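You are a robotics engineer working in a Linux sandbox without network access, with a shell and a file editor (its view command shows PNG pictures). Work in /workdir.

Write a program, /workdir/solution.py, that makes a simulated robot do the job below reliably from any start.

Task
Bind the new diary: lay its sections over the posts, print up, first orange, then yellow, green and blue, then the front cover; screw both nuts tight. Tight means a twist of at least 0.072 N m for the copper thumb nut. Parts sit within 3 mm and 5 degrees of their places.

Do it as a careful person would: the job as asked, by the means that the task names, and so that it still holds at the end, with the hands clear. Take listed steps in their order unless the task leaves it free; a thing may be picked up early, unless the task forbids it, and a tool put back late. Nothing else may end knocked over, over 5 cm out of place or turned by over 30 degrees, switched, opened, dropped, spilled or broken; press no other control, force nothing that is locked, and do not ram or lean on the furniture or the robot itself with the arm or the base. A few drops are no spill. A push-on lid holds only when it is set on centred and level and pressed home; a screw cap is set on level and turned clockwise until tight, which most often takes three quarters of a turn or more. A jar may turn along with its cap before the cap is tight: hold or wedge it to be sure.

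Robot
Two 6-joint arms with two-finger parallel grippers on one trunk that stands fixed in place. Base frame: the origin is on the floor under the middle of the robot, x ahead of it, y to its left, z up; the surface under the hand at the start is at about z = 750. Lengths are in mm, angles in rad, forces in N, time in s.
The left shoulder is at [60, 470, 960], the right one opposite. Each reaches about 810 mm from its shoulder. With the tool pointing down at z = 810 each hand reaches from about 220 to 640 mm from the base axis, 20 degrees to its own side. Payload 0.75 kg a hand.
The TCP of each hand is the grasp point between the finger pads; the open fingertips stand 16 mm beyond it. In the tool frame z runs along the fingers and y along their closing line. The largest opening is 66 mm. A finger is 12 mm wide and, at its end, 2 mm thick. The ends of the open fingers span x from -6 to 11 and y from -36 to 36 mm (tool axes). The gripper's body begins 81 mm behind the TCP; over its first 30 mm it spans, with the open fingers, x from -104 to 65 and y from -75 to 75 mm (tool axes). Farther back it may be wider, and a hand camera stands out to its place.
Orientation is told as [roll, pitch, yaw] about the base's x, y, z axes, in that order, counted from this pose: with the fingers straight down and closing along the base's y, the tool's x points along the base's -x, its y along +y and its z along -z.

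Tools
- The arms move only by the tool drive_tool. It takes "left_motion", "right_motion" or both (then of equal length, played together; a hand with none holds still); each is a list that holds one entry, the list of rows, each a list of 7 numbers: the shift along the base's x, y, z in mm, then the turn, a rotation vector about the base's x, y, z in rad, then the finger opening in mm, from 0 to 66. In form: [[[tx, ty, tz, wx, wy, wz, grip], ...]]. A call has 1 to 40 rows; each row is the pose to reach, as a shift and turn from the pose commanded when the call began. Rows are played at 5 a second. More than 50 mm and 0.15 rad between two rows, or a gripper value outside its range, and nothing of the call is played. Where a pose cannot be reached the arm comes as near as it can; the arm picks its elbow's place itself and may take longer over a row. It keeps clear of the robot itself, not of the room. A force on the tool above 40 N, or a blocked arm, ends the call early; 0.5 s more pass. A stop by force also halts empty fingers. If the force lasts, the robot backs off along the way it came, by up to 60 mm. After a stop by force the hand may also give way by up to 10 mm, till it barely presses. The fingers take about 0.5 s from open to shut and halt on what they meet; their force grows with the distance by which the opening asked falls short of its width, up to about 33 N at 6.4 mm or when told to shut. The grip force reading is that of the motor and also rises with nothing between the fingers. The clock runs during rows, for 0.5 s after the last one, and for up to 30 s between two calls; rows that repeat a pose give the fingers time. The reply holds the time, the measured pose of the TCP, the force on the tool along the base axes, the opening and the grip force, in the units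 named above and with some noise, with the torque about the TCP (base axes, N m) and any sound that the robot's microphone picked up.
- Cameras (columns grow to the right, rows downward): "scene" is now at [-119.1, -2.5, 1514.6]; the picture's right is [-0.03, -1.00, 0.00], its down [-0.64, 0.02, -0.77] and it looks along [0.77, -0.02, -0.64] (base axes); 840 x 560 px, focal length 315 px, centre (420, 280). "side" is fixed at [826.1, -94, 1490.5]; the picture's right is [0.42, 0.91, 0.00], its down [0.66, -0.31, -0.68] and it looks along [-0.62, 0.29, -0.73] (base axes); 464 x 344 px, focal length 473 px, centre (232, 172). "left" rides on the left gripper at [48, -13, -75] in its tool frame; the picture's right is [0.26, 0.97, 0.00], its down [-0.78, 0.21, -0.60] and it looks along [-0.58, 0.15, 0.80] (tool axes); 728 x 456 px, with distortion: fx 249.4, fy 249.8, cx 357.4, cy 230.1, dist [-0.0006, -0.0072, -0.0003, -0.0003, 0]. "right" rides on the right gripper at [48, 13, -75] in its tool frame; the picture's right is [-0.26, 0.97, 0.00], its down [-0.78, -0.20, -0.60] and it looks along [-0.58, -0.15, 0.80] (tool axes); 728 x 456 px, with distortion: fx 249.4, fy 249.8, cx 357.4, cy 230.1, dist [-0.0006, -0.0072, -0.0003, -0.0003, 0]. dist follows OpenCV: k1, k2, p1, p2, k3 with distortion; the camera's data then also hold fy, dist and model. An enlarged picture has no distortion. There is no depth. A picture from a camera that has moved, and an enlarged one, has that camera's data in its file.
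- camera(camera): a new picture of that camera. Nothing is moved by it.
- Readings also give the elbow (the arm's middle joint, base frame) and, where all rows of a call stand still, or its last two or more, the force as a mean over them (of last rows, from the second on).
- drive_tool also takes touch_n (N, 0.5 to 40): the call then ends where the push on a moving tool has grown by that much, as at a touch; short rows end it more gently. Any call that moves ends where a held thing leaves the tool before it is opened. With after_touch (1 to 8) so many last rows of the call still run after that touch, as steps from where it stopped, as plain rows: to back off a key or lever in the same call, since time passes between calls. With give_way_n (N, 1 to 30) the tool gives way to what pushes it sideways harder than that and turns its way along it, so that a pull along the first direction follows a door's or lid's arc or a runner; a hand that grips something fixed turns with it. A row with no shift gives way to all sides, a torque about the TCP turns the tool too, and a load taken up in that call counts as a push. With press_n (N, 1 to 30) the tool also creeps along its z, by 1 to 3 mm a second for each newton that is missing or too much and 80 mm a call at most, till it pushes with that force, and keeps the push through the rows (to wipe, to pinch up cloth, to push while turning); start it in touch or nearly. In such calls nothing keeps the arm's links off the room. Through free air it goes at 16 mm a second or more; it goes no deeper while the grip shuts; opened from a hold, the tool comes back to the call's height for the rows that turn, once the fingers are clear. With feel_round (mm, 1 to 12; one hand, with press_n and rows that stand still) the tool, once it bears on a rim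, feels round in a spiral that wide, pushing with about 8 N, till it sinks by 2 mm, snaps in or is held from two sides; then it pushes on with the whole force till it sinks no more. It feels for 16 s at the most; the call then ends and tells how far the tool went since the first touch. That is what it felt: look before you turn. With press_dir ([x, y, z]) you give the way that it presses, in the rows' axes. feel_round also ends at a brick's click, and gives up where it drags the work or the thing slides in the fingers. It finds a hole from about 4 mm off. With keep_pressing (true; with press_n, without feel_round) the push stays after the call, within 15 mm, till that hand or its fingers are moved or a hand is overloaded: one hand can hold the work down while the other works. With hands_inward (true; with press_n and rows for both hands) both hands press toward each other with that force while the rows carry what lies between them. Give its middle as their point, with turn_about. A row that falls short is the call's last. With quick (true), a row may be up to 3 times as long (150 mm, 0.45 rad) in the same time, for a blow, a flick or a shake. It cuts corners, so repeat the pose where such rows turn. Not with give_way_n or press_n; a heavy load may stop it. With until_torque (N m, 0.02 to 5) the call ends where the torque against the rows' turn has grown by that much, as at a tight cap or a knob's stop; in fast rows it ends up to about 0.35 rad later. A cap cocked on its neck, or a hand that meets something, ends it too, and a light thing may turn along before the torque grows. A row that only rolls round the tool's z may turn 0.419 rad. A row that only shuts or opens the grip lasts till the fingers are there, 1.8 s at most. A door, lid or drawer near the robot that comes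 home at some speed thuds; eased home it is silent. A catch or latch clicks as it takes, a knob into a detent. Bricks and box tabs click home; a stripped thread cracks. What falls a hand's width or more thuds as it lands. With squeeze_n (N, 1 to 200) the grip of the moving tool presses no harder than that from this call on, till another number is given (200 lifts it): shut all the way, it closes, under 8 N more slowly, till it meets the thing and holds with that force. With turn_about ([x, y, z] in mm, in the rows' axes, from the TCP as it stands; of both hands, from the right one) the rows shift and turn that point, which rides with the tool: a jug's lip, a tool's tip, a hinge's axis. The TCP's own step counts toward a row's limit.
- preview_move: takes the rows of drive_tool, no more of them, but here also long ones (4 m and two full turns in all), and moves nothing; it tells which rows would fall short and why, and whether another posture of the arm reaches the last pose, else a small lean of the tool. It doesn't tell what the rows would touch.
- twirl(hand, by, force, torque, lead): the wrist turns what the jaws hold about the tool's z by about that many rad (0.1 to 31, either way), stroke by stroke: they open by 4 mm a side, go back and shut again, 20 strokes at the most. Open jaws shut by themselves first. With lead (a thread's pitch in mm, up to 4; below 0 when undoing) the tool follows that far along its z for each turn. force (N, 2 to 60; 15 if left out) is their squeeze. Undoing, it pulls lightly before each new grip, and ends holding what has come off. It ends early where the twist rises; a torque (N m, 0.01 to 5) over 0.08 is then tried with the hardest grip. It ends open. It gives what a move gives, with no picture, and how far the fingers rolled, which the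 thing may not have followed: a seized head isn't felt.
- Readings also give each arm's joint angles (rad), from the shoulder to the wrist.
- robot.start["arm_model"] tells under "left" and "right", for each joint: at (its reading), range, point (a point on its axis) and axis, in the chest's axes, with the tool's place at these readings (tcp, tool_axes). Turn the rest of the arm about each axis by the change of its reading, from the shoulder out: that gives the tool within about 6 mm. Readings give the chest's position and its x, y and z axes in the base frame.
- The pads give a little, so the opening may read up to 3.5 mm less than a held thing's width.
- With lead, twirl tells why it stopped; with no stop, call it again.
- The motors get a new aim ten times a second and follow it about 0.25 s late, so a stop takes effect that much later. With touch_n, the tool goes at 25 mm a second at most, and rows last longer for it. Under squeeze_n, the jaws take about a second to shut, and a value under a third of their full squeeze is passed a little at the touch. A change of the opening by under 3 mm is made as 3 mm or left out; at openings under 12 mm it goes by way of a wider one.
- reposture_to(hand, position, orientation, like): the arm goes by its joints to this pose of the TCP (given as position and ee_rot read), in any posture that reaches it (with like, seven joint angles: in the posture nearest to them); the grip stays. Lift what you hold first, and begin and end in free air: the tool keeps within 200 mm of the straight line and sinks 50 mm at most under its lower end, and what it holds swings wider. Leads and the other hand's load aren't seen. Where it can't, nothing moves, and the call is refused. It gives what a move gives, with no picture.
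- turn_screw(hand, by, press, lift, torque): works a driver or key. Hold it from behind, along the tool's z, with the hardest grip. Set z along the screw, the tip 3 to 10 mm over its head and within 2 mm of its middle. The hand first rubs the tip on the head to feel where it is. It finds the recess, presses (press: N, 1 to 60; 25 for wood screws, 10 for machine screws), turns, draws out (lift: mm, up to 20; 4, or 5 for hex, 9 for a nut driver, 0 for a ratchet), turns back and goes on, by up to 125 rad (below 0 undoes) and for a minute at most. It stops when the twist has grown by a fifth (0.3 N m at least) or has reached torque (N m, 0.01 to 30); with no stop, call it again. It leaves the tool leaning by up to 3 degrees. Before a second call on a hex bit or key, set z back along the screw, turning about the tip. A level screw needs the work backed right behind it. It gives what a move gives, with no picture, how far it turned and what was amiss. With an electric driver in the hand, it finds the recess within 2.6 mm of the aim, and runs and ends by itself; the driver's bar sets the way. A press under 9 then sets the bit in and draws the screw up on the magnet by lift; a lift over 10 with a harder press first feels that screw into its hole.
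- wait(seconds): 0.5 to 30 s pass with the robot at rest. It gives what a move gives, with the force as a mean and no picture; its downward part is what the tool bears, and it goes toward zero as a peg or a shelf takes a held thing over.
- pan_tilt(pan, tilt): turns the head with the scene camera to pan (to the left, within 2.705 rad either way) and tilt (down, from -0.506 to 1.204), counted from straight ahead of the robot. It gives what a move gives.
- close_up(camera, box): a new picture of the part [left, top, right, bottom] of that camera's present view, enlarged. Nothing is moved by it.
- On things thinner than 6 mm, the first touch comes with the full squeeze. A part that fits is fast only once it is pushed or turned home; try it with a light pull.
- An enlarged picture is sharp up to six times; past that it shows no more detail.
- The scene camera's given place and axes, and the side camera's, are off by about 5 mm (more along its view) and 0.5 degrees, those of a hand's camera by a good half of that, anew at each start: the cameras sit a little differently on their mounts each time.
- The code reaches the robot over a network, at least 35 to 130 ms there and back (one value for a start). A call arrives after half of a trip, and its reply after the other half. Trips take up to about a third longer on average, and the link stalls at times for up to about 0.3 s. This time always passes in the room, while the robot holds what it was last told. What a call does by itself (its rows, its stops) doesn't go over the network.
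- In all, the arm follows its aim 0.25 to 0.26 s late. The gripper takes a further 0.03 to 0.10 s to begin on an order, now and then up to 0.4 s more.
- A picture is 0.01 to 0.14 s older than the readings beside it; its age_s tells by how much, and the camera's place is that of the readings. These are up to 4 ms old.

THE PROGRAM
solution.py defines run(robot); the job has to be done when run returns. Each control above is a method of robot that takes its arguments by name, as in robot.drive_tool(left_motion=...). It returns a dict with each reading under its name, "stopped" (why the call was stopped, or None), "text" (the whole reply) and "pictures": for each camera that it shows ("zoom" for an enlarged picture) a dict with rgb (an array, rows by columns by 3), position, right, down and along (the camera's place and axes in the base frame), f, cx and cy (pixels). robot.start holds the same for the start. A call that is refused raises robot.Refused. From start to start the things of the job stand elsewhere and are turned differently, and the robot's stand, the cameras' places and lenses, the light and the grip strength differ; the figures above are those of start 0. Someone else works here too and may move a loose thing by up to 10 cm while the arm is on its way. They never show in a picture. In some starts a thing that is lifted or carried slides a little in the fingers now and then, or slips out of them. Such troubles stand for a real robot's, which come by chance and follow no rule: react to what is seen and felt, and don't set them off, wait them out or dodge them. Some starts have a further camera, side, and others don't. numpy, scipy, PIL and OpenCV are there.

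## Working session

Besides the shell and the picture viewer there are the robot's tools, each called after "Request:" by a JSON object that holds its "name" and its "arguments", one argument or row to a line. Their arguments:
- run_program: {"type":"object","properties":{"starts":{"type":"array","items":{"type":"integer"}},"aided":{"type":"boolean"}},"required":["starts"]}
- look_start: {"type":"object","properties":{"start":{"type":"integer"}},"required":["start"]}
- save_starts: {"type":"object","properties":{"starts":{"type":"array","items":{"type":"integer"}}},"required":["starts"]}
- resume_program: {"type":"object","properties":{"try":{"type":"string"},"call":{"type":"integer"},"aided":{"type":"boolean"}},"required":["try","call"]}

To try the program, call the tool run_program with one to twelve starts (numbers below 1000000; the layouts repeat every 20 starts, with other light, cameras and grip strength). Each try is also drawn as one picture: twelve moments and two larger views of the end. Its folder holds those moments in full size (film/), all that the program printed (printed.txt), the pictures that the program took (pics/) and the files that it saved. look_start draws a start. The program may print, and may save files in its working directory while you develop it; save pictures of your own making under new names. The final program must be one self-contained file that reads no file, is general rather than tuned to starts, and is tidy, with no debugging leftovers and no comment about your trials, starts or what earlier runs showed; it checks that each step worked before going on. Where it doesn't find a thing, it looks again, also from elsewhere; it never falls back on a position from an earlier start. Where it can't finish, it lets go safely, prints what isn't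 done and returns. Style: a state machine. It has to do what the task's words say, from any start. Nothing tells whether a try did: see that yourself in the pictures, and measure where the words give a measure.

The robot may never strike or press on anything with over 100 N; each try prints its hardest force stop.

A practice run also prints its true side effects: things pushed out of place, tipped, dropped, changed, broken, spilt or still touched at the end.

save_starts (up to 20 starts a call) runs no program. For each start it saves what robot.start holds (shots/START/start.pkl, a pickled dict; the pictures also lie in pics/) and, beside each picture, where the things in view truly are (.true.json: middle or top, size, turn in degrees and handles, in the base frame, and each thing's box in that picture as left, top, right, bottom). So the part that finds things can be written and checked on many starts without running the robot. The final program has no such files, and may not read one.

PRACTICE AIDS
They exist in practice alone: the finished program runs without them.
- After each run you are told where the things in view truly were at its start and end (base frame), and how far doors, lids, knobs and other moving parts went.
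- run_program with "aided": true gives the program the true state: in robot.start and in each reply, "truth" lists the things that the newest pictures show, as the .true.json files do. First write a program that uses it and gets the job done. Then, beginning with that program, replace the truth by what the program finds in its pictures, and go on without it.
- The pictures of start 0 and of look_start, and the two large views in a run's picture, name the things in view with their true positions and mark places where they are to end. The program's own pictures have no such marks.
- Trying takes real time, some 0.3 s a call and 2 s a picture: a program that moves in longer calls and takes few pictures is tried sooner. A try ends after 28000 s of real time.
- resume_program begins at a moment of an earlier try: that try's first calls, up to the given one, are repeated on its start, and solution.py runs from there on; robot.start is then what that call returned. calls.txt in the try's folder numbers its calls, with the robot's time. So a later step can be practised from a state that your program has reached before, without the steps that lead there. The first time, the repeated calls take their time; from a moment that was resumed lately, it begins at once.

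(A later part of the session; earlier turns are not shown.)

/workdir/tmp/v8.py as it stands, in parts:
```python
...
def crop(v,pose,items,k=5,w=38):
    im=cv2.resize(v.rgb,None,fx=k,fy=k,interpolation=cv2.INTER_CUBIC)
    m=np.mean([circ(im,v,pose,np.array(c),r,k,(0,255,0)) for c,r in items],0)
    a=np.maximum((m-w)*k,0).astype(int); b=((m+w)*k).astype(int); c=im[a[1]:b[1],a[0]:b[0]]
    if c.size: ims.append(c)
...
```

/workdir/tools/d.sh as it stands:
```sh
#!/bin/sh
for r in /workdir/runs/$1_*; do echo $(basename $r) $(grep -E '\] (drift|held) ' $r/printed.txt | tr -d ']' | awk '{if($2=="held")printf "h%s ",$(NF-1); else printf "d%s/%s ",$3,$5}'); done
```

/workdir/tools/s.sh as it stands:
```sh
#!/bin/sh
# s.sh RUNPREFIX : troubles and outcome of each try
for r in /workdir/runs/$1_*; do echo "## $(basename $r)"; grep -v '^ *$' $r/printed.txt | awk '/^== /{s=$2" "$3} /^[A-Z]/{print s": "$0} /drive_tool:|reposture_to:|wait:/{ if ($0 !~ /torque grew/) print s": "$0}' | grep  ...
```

Request:
{"name": "run_program", "arguments": {
  "starts": [433,434,435,436,437,438,439,440,441,442,443,445]
}}

```text
start 433: the program ran to its end; ended at 1471 s after 728 calls; force stops 0; side effects: none; picture: runs/060_start433/film.png
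truly, at the start (base frame, mm): orange diary section middle [383.0, 14.0, 810.0], turned -89.0 degrees; yellow diary section middle [382.0, 128.0, 810.0], turned -89.0 degrees; green diary section middle [383.0, -24.0, 810.0], turned -89.0 degrees; blue diary section middle [382.0, 90.0, 810.0], turned -89.0 degrees; front cover middle [383.0, 52.0, 812.0], turned 91.0 degrees; copper thumb nut middle [352.0, -91.0, 755.0], turned 148.0 degrees; copper thumb nut middle [263.0, 81.0, 755.0], turned 116.0 degrees; back cover middle [355.0, -197.0, 816.0], turned -90.0 degrees; binding cradle middle [355.0, -196.0, 776.0], turned -90.0 degrees; letter sorter middle [383.0, 52.0, 770.0], turned -89.0 degrees; january card middle [524.0, -255.0, 750.0], turned -98.0 degrees; swatch card middle [532.0, -125.0, 750.0], turned -79.0 degrees; red travel brush middle [327.0, 348.0, 811.0], turned -90.0 degrees; ink pad lid middle [534.0, 100.0, 765.0], turned to -0.0 degrees (shut 0.0, open 175.0); blue travel brush middle [383.0, 348.0, 811.0], turned -90.0 degrees; ink pad middle [535.0, 100.0, 756.0], turned -90.0 degrees
truly, at the end (base frame, mm): orange diary section middle [355.0, -198.0, 805.0], turned -91.0 degrees; yellow diary section middle [355.0, -197.0, 810.0], turned -91.0 degrees; green diary section middle [354.0, -197.0, 815.0], turned -91.0 degrees; blue diary section middle [355.0, -198.0, 820.0], turned -91.0 degrees; front cover middle [355.0, -200.0, 824.0], turned -91.0 degrees; copper thumb nut middle [395.0, -157.0, 831.0], turned 47.0 degrees; copper thumb nut middle [315.0, -157.0, 831.0], turned 28.0 degrees; red travel brush middle [327.0, 348.0, 811.0], turned -90.0 degrees; blue travel brush middle [383.0, 348.0, 811.0], turned -90.0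 degrees; mixing dish middle [335.0, 453.0, 748.0], turned -90.0 degrees; brush holder middle [355.0, 348.0, 753.0], turned -90.0 degrees; back cover middle [355.0, -200.0, 816.0], turned -90.0 degrees; steel water pot middle [470.0, 413.0, 757.0], turned -90.0 degrees; water pot lid middle [470.0, 338.0, 745.0], turned -90.0 degrees; pencil middle [505.0, -470.0, 754.0], turned -87.0 degrees; binding cradle middle [355.0, -198.0, 776.0], turned -90.0 degrees
truly, parts that move: ink pad lid turns from 0 (shut) to 175 (open) degrees: -0 at the start, -0 to -0 on the way, -0 at the end; paint tin lid turns from 0 (shut) to 115 (open) degrees: -0 at the start, -0 to -0 on the way, -0 at the end

start 434: the program ran to its end; ended at 1626 s after 825 calls; force stops 0; side effects: none; picture: runs/060_start434/film.png
truly, at the start (base frame, mm): orange diary section middle [376.0, 166.0, 810.0], turned -95.0 degrees; yellow diary section middle [387.0, 280.0, 810.0], turned -95.0 degrees; green diary section middle [372.0, 129.0, 810.0], turned -95.0 degrees; blue diary section middle [383.0, 242.0, 810.0], turned -95.0 degrees; front cover middle [379.0, 204.0, 812.0], turned 85.0 degrees; copper thumb nut middle [253.0, 156.0, 755.0], turned -149.0 degrees; copper thumb nut middle [311.0, 56.0, 755.0], turned -111.0 degrees; back cover middle [355.0, -47.0, 816.0], turned -90.0 degrees; binding cradle middle [355.0, -46.0, 776.0], turned -90.0 degrees; swatch card middle [532.0, 25.0, 750.0], turned -79.0 degrees; january card middle [524.0, -105.0, 750.0], turned -98.0 degrees; letter sorter middle [379.0, 204.0, 770.0], turned -95.0 degrees; rubber stamp middle [560.0, 140.0, 781.0], turned -59.0 degrees; red travel brush middle [327.0, 498.0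, 811.0], turned -90.0 degrees; blue travel brush middle [383.0, 498.0, 811.0], turned -90.0 degrees; ink pad lid middle [534.0, 250.0, 765.0], turned to -0.0 degrees (shut 0.0, open 175.0)
truly, at the end (base frame, mm): orange diary section middle [348.0, -61.0, 805.0], turned -95.0 degrees; yellow diary section middle [348.0, -61.0, 810.0], turned -95.0 degrees; green diary section middle [347.0, -61.0, 815.0], turned -96.0 degrees; blue diary section middle [348.0, -61.0, 820.0], turned -96.0 degrees; front cover middle [348.0, -63.0, 824.0], turned -95.0 degrees; copper thumb nut middle [312.0, -18.0, 831.0], turned -103.0 degrees; copper thumb nut middle [391.0, -25.0, 831.0], turned 167.0 degrees; red travel brush middle [327.0, 498.0, 811.0], turned -90.0 degrees; blue travel brush middle [383.0, 498.0, 811.0], turned -90.0 degrees; brush holder middle [355.0, 498.0, 753.0], turned -90.0 degrees; mixing dish middle [335.0, 603.0, 748.0], turned -90.0 degrees; water pot lid middle [470.0, 488.0, 745.0], turned -90.0 degrees; steel water pot middle [470.0, 563.0, 757.0], turned -90.0 degrees; letter sorter middle [379.0, 206.0, 770.0], turned -96.0 degrees; pencil middle [505.0, -320.0, 754.0], turned -87.0 degrees; water pot lid middle [545.0, 488.0, 745.0], turned -90.0 degrees
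truly, parts that move: ink pad lid turns from 0 (shut) to 175 (open) degrees: -0 at the start, -0 to -0 on the way, -0 at the end; paint tin lid turns from 0 (shut) to 115 (open) degrees: -0 at the start, -0 to -0 on the way, -0 at the end

start 435: the program ran to its end; ended at 1636 s after 831 calls; force stops 0; side effects: none; picture: runs/060_start435/film.png
truly, at the start (base frame, mm): orange diary section middle [416.0, 132.0, 810.0], turned -92.0 degrees; yellow diary section middle [419.0, 246.0, 810.0], turned -92.0 degrees; green diary section middle [415.0, 94.0, 810.0], turned -92.0 degrees; blue diary section middle [418.0, 208.0, 810.0], turned -92.0 degrees; front cover middle [417.0, 170.0, 812.0], turned 88.0 degrees; copper thumb nut middle [319.0, 28.0, 755.0], turned -155.0 degrees; copper thumb nut middle [312.0, 109.0, 755.0], turned -62.0 degrees; back cover middle [405.0, -97.0, 816.0], turned -90.0 degrees; binding cradle middle [405.0, -96.0, 776.0], turned -90.0 degrees; letter sorter middle [417.0, 170.0, 770.0], turned -92.0 degrees; red travel brush middle [377.0, 448.0, 811.0], turned -90.0 degrees; blue travel brush middle [433.0, 448.0, 811.0], turned -90.0 degrees; ink pad lid middle [584.0, 200.0, 765.0], turned to -0.0 degrees (shut 0.0, open 175.0); brush holder middle [405.0, 448.0, 753.0], turned -90.0 degrees; swatch card middle [582.0, -25.0, 750.0], turned -79.0 degrees; january card middle [574.0, -155.0, 750.0], turned -98.0 degrees
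truly, at the end (base frame, mm): orange diary section middle [402.0, -102.0, 805.0], turned -91.0 degrees; yellow diary section middle [401.0, -102.0, 810.0], turned -91.0 degrees; green diary section middle [402.0, -102.0, 815.0], turned -91.0 degrees; blue diary section middle [402.0, -102.0, 820.0], turned -90.0 degrees; front cover middle [401.0, -104.0, 824.0], turned -90.0 degrees; copper thumb nut middle [442.0, -62.0, 831.0], turned -8.0 degrees; copper thumb nut middle [362.0, -61.0, 831.0], turned 95.0 degrees; red travel brush middle [377.0, 448.0, 811.0], turned -90.0 degrees; blue travel brush middle [433.0, 448.0, 811.0], turned -90.0 degrees; brush holder middle [405.0, 448.0, 753.0], turned -90.0 degrees; mixing dish middle [385.0, 553.0, 748.0], turned -90.0 degrees; water pot lid middle [520.0, 438.0, 745.0], turned -90.0 degrees; steel water pot middle [520.0, 513.0, 757.0], turned -90.0 degrees; pencil middle [555.0, -370.0, 754.0], turned -87.0 degrees; letter sorter middle [417.0, 170.0, 770.0], turned -92.0 degrees; back cover middle [401.0, -104.0, 816.0], turned -91.0 degrees
truly, parts that move: ink pad lid turns from 0 (shut) to 175 (open) degrees: -0 at the start, -0 to -0 on the way, -0 at the end; paint tin lid turns from 0 (shut) to 115 (open) degrees: -0 at the start, -0 to -0 on the way, -0 at the end

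start 436: the program ran to its end; ended at 1766 s after 917 calls; force stops 0; side effects: none; picture: runs/060_start436/film.png
truly, at the start (base frame, mm): orange diary section middle [475.0, 74.0, 810.0], turned -84.0 degrees; yellow diary section middle [462.0, 188.0, 810.0], turned -84.0 degrees; green diary section middle [479.0, 37.0, 810.0], turned -84.0 degrees; blue diary section middle [466.0, 150.0, 810.0], turned -84.0 degrees; front cover middle [470.0, 112.0, 812.0], turned 96.0 degrees; copper thumb nut middle [364.0, 131.0, 755.0], turned -9.0 degrees; copper thumb nut middle [501.0, -46.0, 755.0], turned -24.0 degrees; back cover middle [455.0, -147.0, 816.0], turned -90.0 degrees; binding cradle middle [455.0, -146.0, 776.0], turned -90.0 degrees; letter sorter middle [470.0, 112.0, 770.0], turned -84.0 degrees; red travel brush middle [427.0, 398.0, 811.0], turned -90.0 degrees; blue travel brush middle [483.0, 398.0, 811.0], turned -90.0 degrees; swatch card middle [632.0, -75.0, 750.0], turned -79.0 degrees; january card middle [624.0, -205.0, 750.0], turned -98.0 degrees; ink pad lid middle [634.0, 150.0, 765.0], turned to -0.0 degrees (shut 0.0, open 175.0); ink pad middle [635.0, 150.0, 756.0], turned -90.0 degrees
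truly, at the end (base frame, mm): orange diary section middle [455.0, -148.0, 805.0], turned -90.0 degrees; yellow diary section middle [455.0, -147.0, 810.0], turned -90.0 degrees; green diary section middle [455.0, -147.0, 815.0], turned -90.0 degrees; blue diary section middle [455.0, -147.0, 820.0], turned -90.0 degrees; front cover middle [454.0, -150.0, 824.0], turned -90.0 degrees; copper thumb nut middle [414.0, -106.0, 831.0], turned 58.0 degrees; copper thumb nut middle [494.0, -107.0, 831.0], turned -20.0 degrees; red travel brush middle [427.0, 398.0, 811.0], turned -90.0 degrees; blue travel brush middle [483.0, 398.0, 811.0], turned -90.0 degrees; brush holder middle [455.0, 398.0, 753.0], turned -90.0 degrees; mixing dish middle [435.0, 503.0, 748.0], turned -90.0 degrees; steel water pot middle [570.0, 463.0, 757.0], turned -90.0 degrees; water pot lid middle [570.0, 388.0, 745.0], turned -90.0 degrees; back cover middle [454.0, -149.0, 816.0], turned -90.0 degrees; pencil middle [605.0, -420.0, 754.0], turned -87.0 degrees; binding cradle middle [454.0, -148.0, 776.0], turned -90.0 degrees
truly, parts that move: ink pad lid turns from 0 (shut) to 175 (open) degrees: -0 at the start, -0 to -0 on the way, -0 at the end; paint tin lid turns from 0 (shut) to 115 (open) degrees: -0 at the start, -0 to -0 on the way, -0 at the end

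start 437: the program ran to its end; ended at 1498 s after 771 calls; force stops 0; side effects: none; picture: runs/060_start437/film.png
truly, at the start (base frame, mm): orange diary section middle [381.0, 30.0, 810.0], turned -110.0 degrees; yellow diary section middle [419.0, 137.0, 810.0], turned -110.0 degrees; green diary section middle [368.0, -6.0, 810.0], turned -110.0 degrees; blue diary section middle [407.0, 101.0, 810.0], turned -110.0 degrees; front cover middle [394.0, 66.0, 812.0], turned 70.0 degrees; copper thumb nut middle [495.0, -93.0, 755.0], turned 19.0 degrees; copper thumb nut middle [547.0, 12.0, 755.0], turned -107.0 degrees; red travel brush middle [377.0, 348.0, 811.0], turned -90.0 degrees; blue travel brush middle [433.0, 348.0, 811.0], turned -90.0 degrees; letter sorter middle [394.0, 66.0, 770.0], turned -110.0 degrees; back cover middle [405.0, -197.0, 816.0], turned -90.0 degrees; binding cradle middle [405.0, -196.0, 776.0], turned -90.0 degrees; brush holder middle [405.0, 348.0, 753.0], turned -90.0 degrees; ink pad lid middle [584.0, 100.0, 765.0], turned to -0.0 degrees (shut 0.0, open 175.0); water pot lid middle [520.0, 338.0, 745.0], turned -90.0 degrees; ink pad middle [585.0, 100.0, 756.0], turned -90.0 degrees
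truly, at the end (base frame, mm): orange diary section middle [404.0, -200.0, 805.0], turned -90.0 degrees; yellow diary section middle [403.0, -200.0, 810.0], turned -91.0 degrees; green diary section middle [404.0, -200.0, 815.0], turned -90.0 degrees; blue diary section middle [403.0, -200.0, 820.0], turned -90.0 degrees; front cover middle [403.0, -201.0, 824.0], turned -90.0 degrees; copper thumb nut middle [443.0, -160.0, 831.0], turned -130.0 degrees; copper thumb nut middle [363.0, -159.0, 831.0], turned -157.0 degrees; red travel brush middle [377.0, 348.0, 811.0], turned -90.0 degrees; blue travel brush middle [433.0, 348.0, 811.0], turned -90.0 degrees; mixing dish middle [385.0, 453.0, 748.0], turned -90.0 degrees; brush holder middle [405.0, 348.0, 753.0], turned -90.0 degrees; back cover middle [403.0, -202.0, 816.0], turned -90.0 degrees; steel water pot middle [520.0, 413.0, 757.0], turned -90.0 degrees; binding cradle middle [403.0, -201.0, 776.0], turned -90.0 degrees; water pot lid middle [520.0, 338.0, 745.0], turned -90.0 degrees; pencil middle [555.0, -470.0, 754.0], turned -87.0 degrees
truly, parts that move: ink pad lid turns from 0 (shut) to 175 (open) degrees: -0 at the start, -0 to -0 on the way, -0 at the end; paint tin lid turns from 0 (shut) to 115 (open) degrees: -0 at the start, -0 to -0 on the way, -0 at the end

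start 438: the program ran to its end; ended at 1602 s after 865 calls; force stops 0; side effects: none; picture: runs/060_start438/film.png
truly, at the start (base frame, mm): orange diary section middle [384.0, 78.0, 810.0], turned -82.0 degrees; yellow diary section middle [368.0, 191.0, 810.0], turned -82.0 degrees; green diary section middle [390.0, 41.0, 810.0], turned -82.0 degrees; blue diary section middle [374.0, 153.0, 810.0], turned -82.0 degrees; front cover middle [379.0, 116.0, 812.0], turned 98.0 degrees; copper thumb nut middle [333.0, -32.0, 755.0], turned -79.0 degrees; copper thumb nut middle [427.0, -31.0, 755.0], turned 4.0 degrees; back cover middle [355.0, -147.0, 816.0], turned -90.0 degrees; binding cradle middle [355.0, -146.0, 776.0], turned -90.0 degrees; letter sorter middle [379.0, 116.0, 770.0], turned -82.0 degrees; january card middle [524.0, -205.0, 750.0], turned -98.0 degrees; ink pad lid middle [534.0, 150.0, 765.0], turned to -0.0 degrees (shut 0.0, open 175.0); red travel brush middle [327.0, 398.0, 811.0], turned -90.0 degrees; swatch card middle [532.0, -75.0, 750.0], turned -79.0 degrees; ink pad middle [535.0, 150.0, 756.0], turned -90.0 degrees; blue travel brush middle [383.0, 398.0, 811.0], turned -90.0 degrees
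truly, at the end (base frame, mm): orange diary section middle [354.0, -149.0, 805.0], turned -90.0 degrees; yellow diary section middle [354.0, -150.0, 810.0], turned -90.0 degrees; green diary section middle [354.0, -150.0, 815.0], turned -90.0 degrees; blue diary section middle [354.0, -150.0, 820.0], turned -90.0 degrees; front cover middle [353.0, -152.0, 824.0], turned -89.0 degrees; copper thumb nut middle [393.0, -109.0, 831.0], turned 177.0 degrees; copper thumb nut middle [313.0, -109.0, 831.0], turned -117.0 degrees; red travel brush middle [327.0, 398.0, 811.0], turned -90.0 degrees; blue travel brush middle [383.0, 398.0, 811.0], turned -90.0 degrees; brush holder middle [355.0, 398.0, 753.0], turned -90.0 degrees; mixing dish middle [335.0, 503.0, 748.0], turned -90.0 degrees; steel water pot middle [470.0, 463.0, 757.0], turned -90.0 degrees; water pot lid middle [470.0, 388.0, 745.0], turned -90.0 degrees; pencil middle [505.0, -420.0, 754.0], turned -87.0 degrees; back cover middle [353.0, -152.0, 816.0], turned -90.0 degrees; steel water pot middle [545.0, 463.0, 757.0], turned -90.0 degrees
truly, parts that move: ink pad lid turns from 0 (shut) to 175 (open) degrees: -0 at the start, -0 to -0 on the way, -0 at the end; paint tin lid turns from 0 (shut) to 115 (open) degrees: -0 at the start, -0 to -0 on the way, -0 at the end

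start 439: the program ran to its end; ended at 1612 s after 819 calls; force stops 0; side effects: none; picture: runs/060_start439/film.png
truly, at the start (base frame, mm): orange diary section middle [346.0, 17.0, 810.0], turned -85.0 degrees; yellow diary section middle [337.0, 130.0, 810.0], turned -85.0 degrees; green diary section middle [349.0, -21.0, 810.0], turned -85.0 degrees; blue diary section middle [340.0, 92.0, 810.0], turned -85.0 degrees; front cover middle [343.0, 54.0, 812.0], turned 95.0 degrees; copper thumb nut middle [283.0, 183.0, 755.0], turned -25.0 degrees; copper thumb nut middle [396.0, 178.0, 755.0], turned -180.0 degrees; back cover middle [355.0, -147.0, 816.0], turned -90.0 degrees; binding cradle middle [355.0, -146.0, 776.0], turned -90.0 degrees; letter sorter middle [343.0, 54.0, 770.0], turned -85.0 degrees; swatch card middle [532.0, -75.0, 750.0], turned -79.0 degrees; january card middle [524.0, -205.0, 750.0], turned -98.0 degrees; rubber stamp middle [560.0, 40.0, 781.0], turned -59.0 degrees; red travel brush middle [327.0, 398.0, 811.0], turned -90.0 degrees; blue travel brush middle [383.0, 398.0, 811.0], turned -90.0 degrees; ink pad lid middle [534.0, 150.0, 765.0], turned to -0.0 degrees (shut 0.0, open 175.0)
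truly, at the end (base frame, mm): orange diary section middle [354.0, -152.0, 805.0], turned -90.0 degrees; yellow diary section middle [353.0, -153.0, 810.0], turned -90.0 degrees; green diary section middle [354.0, -153.0, 815.0], turned -90.0 degrees; blue diary section middle [354.0, -153.0, 820.0], turned -89.0 degrees; front cover middle [353.0, -155.0, 824.0], turned -89.0 degrees; copper thumb nut middle [394.0, -112.0, 831.0], turned -55.0 degrees; copper thumb nut middle [314.0, -112.0, 831.0], turned 132.0 degrees; red travel brush middle [327.0, 398.0, 811.0], turned -90.0 degrees; blue travel brush middle [383.0, 398.0, 811.0], turned -90.0 degrees; brush holder middle [355.0, 398.0, 753.0], turned -90.0 degrees; mixing dish middle [335.0, 503.0, 748.0], turned -90.0 degrees; steel water pot middle [470.0, 463.0, 757.0], turned -90.0 degrees; water pot lid middle [470.0, 388.0, 745.0], turned -90.0 degrees; pencil middle [505.0, -420.0, 754.0], turned -87.0 degrees; back cover middle [353.0, -154.0, 816.0], turned -90.0 degrees; steel water pot middle [545.0, 463.0, 757.0], turned -90.0 degrees
truly, parts that move: ink pad lid turns from 0 (shut) to 175 (open) degrees: -0 at the start, -0 to -0 on the way, -0 at the end; paint tin lid turns from 0 (shut) to 115 (open) degrees: -0 at the start, -0 to -0 on the way, -0 at the end

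start 440: the program ran to its end; ended at 1774 s after 914 calls; force stops 0; side effects: none; picture: runs/060_start440/film.png
truly, at the start (base frame, mm): orange diary section middle [389.0, 193.0, 810.0], turned -93.0 degrees; yellow diary section middle [394.0, 307.0, 810.0], turned -93.0 degrees; green diary section middle [387.0, 155.0, 810.0], turned -93.0 degrees; blue diary section middle [392.0, 269.0, 810.0], turned -93.0 degrees; front cover middle [390.0, 231.0, 812.0], turned 87.0 degrees; copper thumb nut middle [494.0, 171.0, 755.0], turned -21.0 degrees; copper thumb nut middle [372.0, 65.0, 755.0], turned -143.0 degrees; back cover middle [405.0, -47.0, 816.0], turned -90.0 degrees; binding cradle middle [405.0, -46.0, 776.0], turned -90.0 degrees; letter sorter middle [390.0, 231.0, 770.0], turned -93.0 degrees; january card middle [574.0, -105.0, 750.0], turned -98.0 degrees; swatch card middle [582.0, 25.0, 750.0], turned -79.0 degrees; red travel brush middle [377.0, 498.0, 811.0], turned -90.0 degrees; blue travel brush middle [433.0, 498.0, 811.0], turned -90.0 degrees; ink pad lid middle [584.0, 250.0, 765.0], turned to -0.0 degrees (shut 0.0, open 175.0); ink pad middle [585.0, 250.0, 756.0], turned -90.0 degrees
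truly, at the end (base frame, mm): orange diary section middle [402.0, -54.0, 805.0], turned -91.0 degrees; yellow diary section middle [402.0, -54.0, 810.0], turned -91.0 degrees; green diary section middle [402.0, -54.0, 815.0], turned -91.0 degrees; blue diary section middle [402.0, -54.0, 820.0], turned -91.0 degrees; front cover middle [401.0, -56.0, 824.0], turned -90.0 degrees; copper thumb nut middle [362.0, -12.0, 831.0], turned -99.0 degrees; copper thumb nut middle [442.0, -13.0, 831.0], turned -96.0 degrees; red travel brush middle [377.0, 498.0, 811.0], turned -90.0 degrees; blue travel brush middle [433.0, 498.0, 811.0], turned -90.0 degrees; brush holder middle [405.0, 498.0, 753.0], turned -90.0 degrees; mixing dish middle [385.0, 603.0, 748.0], turned -90.0 degrees; letter sorter middle [390.0, 232.0, 770.0], turned -93.0 degrees; water pot lid middle [520.0, 488.0, 745.0], turned -90.0 degrees; steel water pot middle [520.0, 563.0, 757.0], turned -90.0 degrees; pencil middle [555.0, -320.0, 754.0], turned -87.0 degrees; water pot lid middle [595.0, 488.0, 745.0], turned -90.0 degrees
truly, parts that move: ink pad lid turns from 0 (shut) to 175 (open) degrees: -0 at the start, -0 to -0 on the way, -0 at the end; paint tin lid turns from 0 (shut) to 115 (open) degrees: -0 at the start, -0 to -0 on the way, -0 at the end

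start 441: the program ran to its end; ended at 1617 s after 811 calls; force stops 0; side effects: none; picture: runs/060_start441/film.png
truly, at the start (base frame, mm): orange diary section middle [455.0, -28.0, 810.0], turned -90.0 degrees; yellow diary section middle [455.0, 86.0, 810.0], turned -90.0 degrees; green diary section middle [455.0, -66.0, 810.0], turned -90.0 degrees; blue diary section middle [455.0, 48.0, 810.0], turned -90.0 degrees; front cover middle [455.0, 10.0, 812.0], turned 90.0 degrees; copper thumb nut middle [524.0, -146.0, 755.0], turned -35.0 degrees; copper thumb nut middle [470.0, -110.0, 755.0], turned 60.0 degrees; back cover middle [455.0, -247.0, 816.0], turned -90.0 degrees; letter sorter middle [455.0, 10.0, 770.0], turned -90.0 degrees; binding cradle middle [455.0, -246.0, 776.0], turned -90.0 degrees; red travel brush middle [427.0, 298.0, 811.0], turned -90.0 degrees; blue travel brush middle [483.0, 298.0, 811.0], turned -90.0 degrees; brush holder middle [455.0, 298.0, 753.0], turned -90.0 degrees; ink pad lid middle [634.0, 50.0, 765.0], turned to -0.0 degrees (shut 0.0, open 175.0); ink pad middle [635.0, 50.0, 756.0], turned -90.0 degrees; water pot lid middle [570.0, 288.0, 745.0], turned -90.0 degrees
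truly, at the end (base frame, mm): orange diary section middle [453.0, -246.0, 805.0], turned -90.0 degrees; yellow diary section middle [454.0, -246.0, 810.0], turned -90.0 degrees; green diary section middle [454.0, -246.0, 815.0], turned -89.0 degrees; blue diary section middle [454.0, -246.0, 820.0], turned -90.0 degrees; front cover middle [453.0, -248.0, 824.0], turned -90.0 degrees; copper thumb nut middle [414.0, -206.0, 831.0], turned -162.0 degrees; copper thumb nut middle [494.0, -205.0, 831.0], turned -48.0 degrees; red travel brush middle [427.0, 298.0, 811.0], turned -90.0 degrees; mixing dish middle [435.0, 403.0, 748.0], turned -90.0 degrees; blue travel brush middle [483.0, 298.0, 811.0], turned -90.0 degrees; back cover middle [454.0, -248.0, 816.0], turned -90.0 degrees; brush holder middle [455.0, 298.0, 753.0], turned -90.0 degrees; binding cradle middle [454.0, -247.0, 776.0], turned -89.0 degrees; steel water pot middle [570.0, 363.0, 757.0], turned -90.0 degrees; pencil middle [605.0, -520.0, 754.0], turned -87.0 degrees; water pot lid middle [570.0, 288.0, 745.0], turned -90.0 degrees
truly, parts that move: ink pad lid turns from 0 (shut) to 175 (open) degrees: -0 at the start, -0 to -0 on the way, -0 at the end; paint tin lid turns from 0 (shut) to 115 (open) degrees: -0 at the start, -0 to -0 on the way, -0 at the end

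start 442: the program ran to its end; ended at 1380 s after 692 calls; force stops 0; side effects: none; picture: runs/060_start442/film.png
truly, at the start (base frame, mm): orange diary section middle [391.0, 43.0, 810.0], turned -88.0 degrees; yellow diary section middle [388.0, 157.0, 810.0], turned -88.0 degrees; green diary section middle [392.0, 5.0, 810.0], turned -88.0 degrees; blue diary section middle [389.0, 119.0, 810.0], turned -88.0 degrees; front cover middle [390.0, 81.0, 812.0], turned 92.0 degrees; copper thumb nut middle [371.0, -92.0, 755.0], turned 29.0 degrees; copper thumb nut middle [328.0, -67.0, 755.0], turned -160.0 degrees; letter sorter middle [390.0, 81.0, 770.0], turned -88.0 degrees; back cover middle [405.0, -197.0, 816.0], turned -90.0 degrees; binding cradle middle [405.0, -196.0, 776.0], turned -90.0 degrees; red travel brush middle [377.0, 348.0, 811.0], turned -90.0 degrees; blue travel brush middle [433.0, 348.0, 811.0], turned -90.0 degrees; ink pad lid middle [584.0, 100.0, 765.0], turned to -0.0 degrees (shut 0.0, open 175.0); ink pad middle [585.0, 100.0, 756.0], turned -90.0 degrees; brush holder middle [405.0, 348.0, 753.0], turned -90.0 degrees; rubber stamp middle [610.0, -10.0, 781.0], turned -59.0 degrees
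truly, at the end (base frame, mm): orange diary section middle [402.0, -201.0, 805.0], turned -90.0 degrees; yellow diary section middle [402.0, -201.0, 810.0], turned -90.0 degrees; green diary section middle [402.0, -202.0, 815.0], turned -90.0 degrees; blue diary section middle [401.0, -202.0, 820.0], turned -90.0 degrees; front cover middle [400.0, -203.0, 824.0], turned -90.0 degrees; copper thumb nut middle [361.0, -160.0, 831.0], turned -68.0 degrees; copper thumb nut middle [441.0, -161.0, 831.0], turned 8.0 degrees; red travel brush middle [377.0, 348.0, 811.0], turned -90.0 degrees; blue travel brush middle [433.0, 348.0, 811.0], turned -90.0 degrees; mixing dish middle [385.0, 453.0, 748.0], turned -90.0 degrees; brush holder middle [405.0, 348.0, 753.0], turned -90.0 degrees; back cover middle [401.0, -203.0, 816.0], turned -91.0 degrees; steel water pot middle [520.0, 413.0, 757.0], turned -90.0 degrees; binding cradle middle [401.0, -202.0, 776.0], turned -90.0 degrees; water pot lid middle [520.0, 338.0, 745.0], turned -90.0 degrees; pencil middle [555.0, -470.0, 754.0], turned -87.0 degrees
truly, parts that move: ink pad lid turns from 0 (shut) to 175 (open) degrees: -0 at the start, -0 to -0 on the way, -0 at the end; paint tin lid turns from 0 (shut) to 115 (open) degrees: -0 at the start, -0 to -0 on the way, -0 at the end

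start 443: the program ran to its end; ended at 1664 s after 839 calls; force stops 0; side effects: none; picture: runs/060_start443/film.png
truly, at the start (base frame, mm): orange diary section middle [376.0, 189.0, 810.0], turned -85.0 degrees; yellow diary section middle [366.0, 303.0, 810.0], turned -85.0 degrees; green diary section middle [380.0, 151.0, 810.0], turned -85.0 degrees; blue diary section middle [369.0, 265.0, 810.0], turned -85.0 degrees; front cover middle [373.0, 227.0, 812.0], turned 95.0 degrees; copper thumb nut middle [549.0, 117.0, 755.0], turned -122.0 degrees; copper thumb nut middle [491.0, 55.0, 755.0], turned 142.0 degrees; back cover middle [405.0, -47.0, 816.0], turned -90.0 degrees; red travel brush middle [377.0, 498.0, 811.0], turned -90.0 degrees; blue travel brush middle [433.0, 498.0, 811.0], turned -90.0 degrees; binding cradle middle [405.0, -46.0, 776.0], turned -90.0 degrees; letter sorter middle [373.0, 227.0, 770.0], turned -85.0 degrees; brush holder middle [405.0, 498.0, 753.0], turned -90.0 degrees; ink pad lid middle [584.0, 250.0, 765.0], turned to -0.0 degrees (shut 0.0, open 175.0); water pot lid middle [520.0, 488.0, 745.0], turned -90.0 degrees; ink pad middle [585.0, 250.0, 756.0], turned -90.0 degrees
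truly, at the end (base frame, mm): orange diary section middle [393.0, -67.0, 805.0], turned -96.0 degrees; yellow diary section middle [393.0, -67.0, 810.0], turned -96.0 degrees; green diary section middle [394.0, -67.0, 815.0], turned -95.0 degrees; blue diary section middle [394.0, -67.0, 820.0], turned -95.0 degrees; front cover middle [394.0, -69.0, 824.0], turned -95.0 degrees; copper thumb nut middle [358.0, -23.0, 831.0], turned -143.0 degrees; copper thumb nut middle [438.0, -30.0, 831.0], turned -63.0 degrees; red travel brush middle [377.0, 498.0, 811.0], turned -90.0 degrees; blue travel brush middle [433.0, 498.0, 811.0], turned -90.0 degrees; brush holder middle [405.0, 498.0, 753.0], turned -90.0 degrees; mixing dish middle [385.0, 603.0, 748.0], turned -90.0 degrees; letter sorter middle [372.0, 228.0, 770.0], turned -85.0 degrees; water pot lid middle [520.0, 488.0, 745.0], turned -90.0 degrees; steel water pot middle [520.0, 563.0, 757.0], turned -90.0 degrees; pencil middle [555.0, -320.0, 754.0], turned -87.0 degrees; water pot lid middle [595.0, 488.0, 745.0], turned -90.0 degrees
truly, parts that move: ink pad lid turns from 0 (shut) to 175 (open) degrees: -0 at the start, -0 to -0 on the way, -0 at the end; paint tin lid turns from 0 (shut) to 115 (open) degrees: -0 at the start, -0 to -0 on the way, -0 at the end

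start 445: the program ran to its end; ended at 1995 s after 995 calls; force stops 0; side effects: none; picture: runs/060_start445/film.png
truly, at the start (base frame, mm): orange diary section middle [455.0, 172.0, 810.0], turned -90.0 degrees; yellow diary section middle [455.0, 286.0, 810.0], turned -90.0 degrees; green diary section middle [455.0, 134.0, 810.0], turned -90.0 degrees; blue diary section middle [455.0, 248.0, 810.0], turned -90.0 degrees; front cover middle [455.0, 210.0, 812.0], turned 90.0 degrees; copper thumb nut middle [348.0, 286.0, 755.0], turned 15.0 degrees; copper thumb nut middle [570.0, 218.0, 755.0], turned 26.0 degrees; back cover middle [455.0, -47.0, 816.0], turned -90.0 degrees; binding cradle middle [455.0, -46.0, 776.0], turned -90.0 degrees; letter sorter middle [455.0, 210.0, 770.0], turned -90.0 degrees; red travel brush middle [427.0, 498.0, 811.0], turned -90.0 degrees; blue travel brush middle [483.0, 498.0, 811.0], turned -90.0 degrees; brush holder middle [455.0, 498.0, 753.0], turned -90.0 degrees; january card middle [624.0, -105.0, 750.0], turned -98.0 degrees; ink pad lid middle [634.0, 250.0, 765.0], turned to -0.0 degrees (shut 0.0, open 175.0); ink pad middle [635.0, 250.0, 756.0], turned -90.0 degrees
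truly, at the end (base frame, mm): orange diary section middle [439.0, -66.0, 805.0], turned -95.0 degrees; yellow diary section middle [440.0, -65.0, 810.0], turned -95.0 degrees; green diary section middle [440.0, -65.0, 815.0], turned -95.0 degrees; blue diary section middle [440.0, -65.0, 820.0], turned -95.0 degrees; front cover middle [439.0, -68.0, 824.0], turned -94.0 degrees; copper thumb nut middle [482.0, -29.0, 831.0], turned 172.0 degrees; copper thumb nut middle [402.0, -22.0, 831.0], turned 57.0 degrees; red travel brush middle [427.0, 498.0, 811.0], turned -90.0 degrees; blue travel brush middle [483.0, 498.0, 811.0], turned -90.0 degrees; brush holder middle [455.0, 498.0, 753.0], turned -90.0 degrees; mixing dish middle [435.0, 603.0, 748.0], turned -90.0 degrees; letter sorter middle [455.0, 210.0, 770.0], turned -90.0 degrees; water pot lid middle [570.0, 488.0, 745.0], turned -90.0 degrees; steel water pot middle [570.0, 563.0, 757.0], turned -90.0 degrees
truly, parts that move: ink pad lid turns from 0 (shut) to 175 (open) degrees: -0 at the start, -0 to -0 on the way, -0 at the end; paint tin lid turns from 0 (shut) to 115 (open) degrees: -0 at the start, -0 to -0 on the way, -0 at the end
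```

```bash
cd /workdir && tools/s.sh 060; tools/d.sh 060
```

```text
## 060_start433
[727] finish: The diary is bound; the nuts bear 0.18 and 0.15 N m.
## 060_start434
[824] finish: The diary is bound; the nuts bear 0.19 and 0.12 N m.
## 060_start435
[830] finish: The diary is bound; the nuts bear 0.16 and 0.15 N m.
## 060_start436
[335] pick_nut:    [353] drive_tool: ['stopped in row 7 (right hand): the held thing left the tool; the commanded pose is now the measured one'] stopped in row 7 (right h
[335] pick_nut: PICK_NUT: the right arm was stopped: stopped in row 7 (right hand): the held thing left the tool; the commanded pose is now the measured one
[608] pick_nut:    [626] drive_tool: ['stopped in row 5 (left hand): the held thing left the tool; the commanded pose is now the measured one'] stopped in row 5 (left han
[608] pick_nut: PICK_NUT: the left arm was stopped: stopped in row 5 (left hand): the held thing left the tool; the commanded pose is now the measured one
[669] pick_nut:    [685] drive_tool: ['stopped in row 8 (right hand): the held thing left the tool; the commanded pose is now the measured one'] stopped in row 8 (right h
[669] pick_nut: PICK_NUT: the right arm was stopped: stopped in row 8 (right hand): the held thing left the tool; the commanded pose is now the measured one
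[916] finish: The diary is bound; the nuts bear 0.14 and 0.15 N m.
## 060_start437
[515] pick_nut: PICK_NUT: the nut is not where it was expected
[770] finish: The diary is bound; the nuts bear 0.12 and 0.14 N m.
## 060_start438
[864] finish: The diary is bound; the nuts bear 0.17 and 0.12 N m.
## 060_start439
[818] finish: The diary is bound; the nuts bear 0.14 and 0.13 N m.
## 060_start440
[914] finish: The diary is bound; the nuts bear 0.17 and 0.12 N m.
## 060_start441
[271] fetch:    [287] drive_tool: ['stopped in row 1 (left hand): the held thing left the tool; the commanded pose is now the measured one'] stopped in row 1 (left hand):
[271] fetch: FETCH: the left arm was stopped: stopped in row 1 (left hand): the held thing left the tool; the commanded pose is now the measured one
[383] set_nut: SET_NUT: the nut has slid in the fingers
[810] finish: The diary is bound; the nuts bear 0.20 and 0.15 N m.
## 060_start442
[691] finish: The diary is bound; the nuts bear 0.12 and 0.16 N m.
## 060_start443
[839] finish: The diary is bound; the nuts bear 0.15 and 0.14 N m.
## 060_start445
[402] pick_nut: PICK_NUT: the nut has slid in the fingers
[456] set_nut: SET_NUT: the nut has slid in the fingers
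[995] finish: The diary is bound; the nuts bear 0.13 and 0.15 N m.
060_start433 h17.1 h16.6 d0.0/-5.4 h16.5 h17.2 d0.5/-4.1
060_start434 h17.3 h17.6 d0.25/-3.8 h16.3 h16.4 d0.5/-3.4
060_start435 h17.4 h19.4 d0.5/-4.4 h18.2 h19. d4.0/-4.1 h18.9 d0.75/-3.8
060_start436 h16.2 h17.4 d0.25/-4.2 h16.3 h16.4 d0.5/-3.8
060_start437 h17.3 h18.6 d0.25/-4.4 h17.7 h18.5 d0.75/-4.7
060_start438 h16.4 h16.8 d0.25/-5.3 h17.3 h17.8 d0.75/-3.8
060_start439 h17. h19.5 d0.0/-4.4 h17. h17.6 d0.75/-4.7
060_start440 h18.9 h18.7 d0.25/-4.4 h18.6 h18.4 d0.5/-4.0
060_start441 h19.5 h16.3 h15.8 d0.0/-3.4 h15.9 h14.6 d0.75/-4.9
060_start442 h18.2 h17.4 d0.0/-4.8 h17.1 h16.2 d0.5/-4.9
060_start443 h16.1 h18.8 d0.25/-3.1 h17.1 h17.4 d0.75/-4.2
060_start445 h17. h16.1 h19.9 d0.0/-4.3 h18.2 h18.4 d0.25/-3.2
```

```bash
cd /workdir && python3 -c "
from PIL import Image
im=Image.open('runs/060_start445/film.png'); print(im.size); w,h=im.size; im.crop((0,int(h*0.55),w,h)).save('tmp/m.png')"
```

```text
(1280, 1000)
```

View /workdir/tmp/m.png

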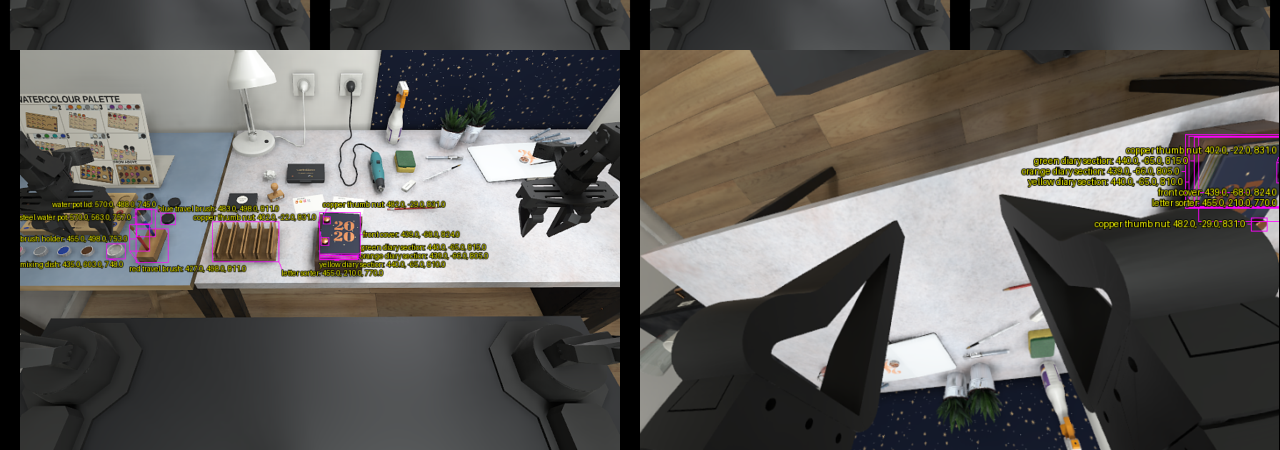

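```bash
cd /workdir && cat tools/mk.sh && mkdir -p tmp/keep/src_v12 && cp src/* tmp/keep/src_v12/ && tools/mk.sh src/f_job.py && python3 -c "import solution; print('ok', solution.run)" && wc solution.py && grep -n -i -E "debug|truth|open\(|\.save|pickle|trial|start [0-9]" solution.py | head -20
```

```text
#!/bin/sh
cd /workdir; cat src/a_kin.py src/b_arm.py src/c_cam.py src/d_shapes.py src/e_rig.py "$@" > solution.py; python3 -m py_compile solution.py
ok <function run at 0x7f066dffccc0>
 1910 10882 93352 solution.py
```

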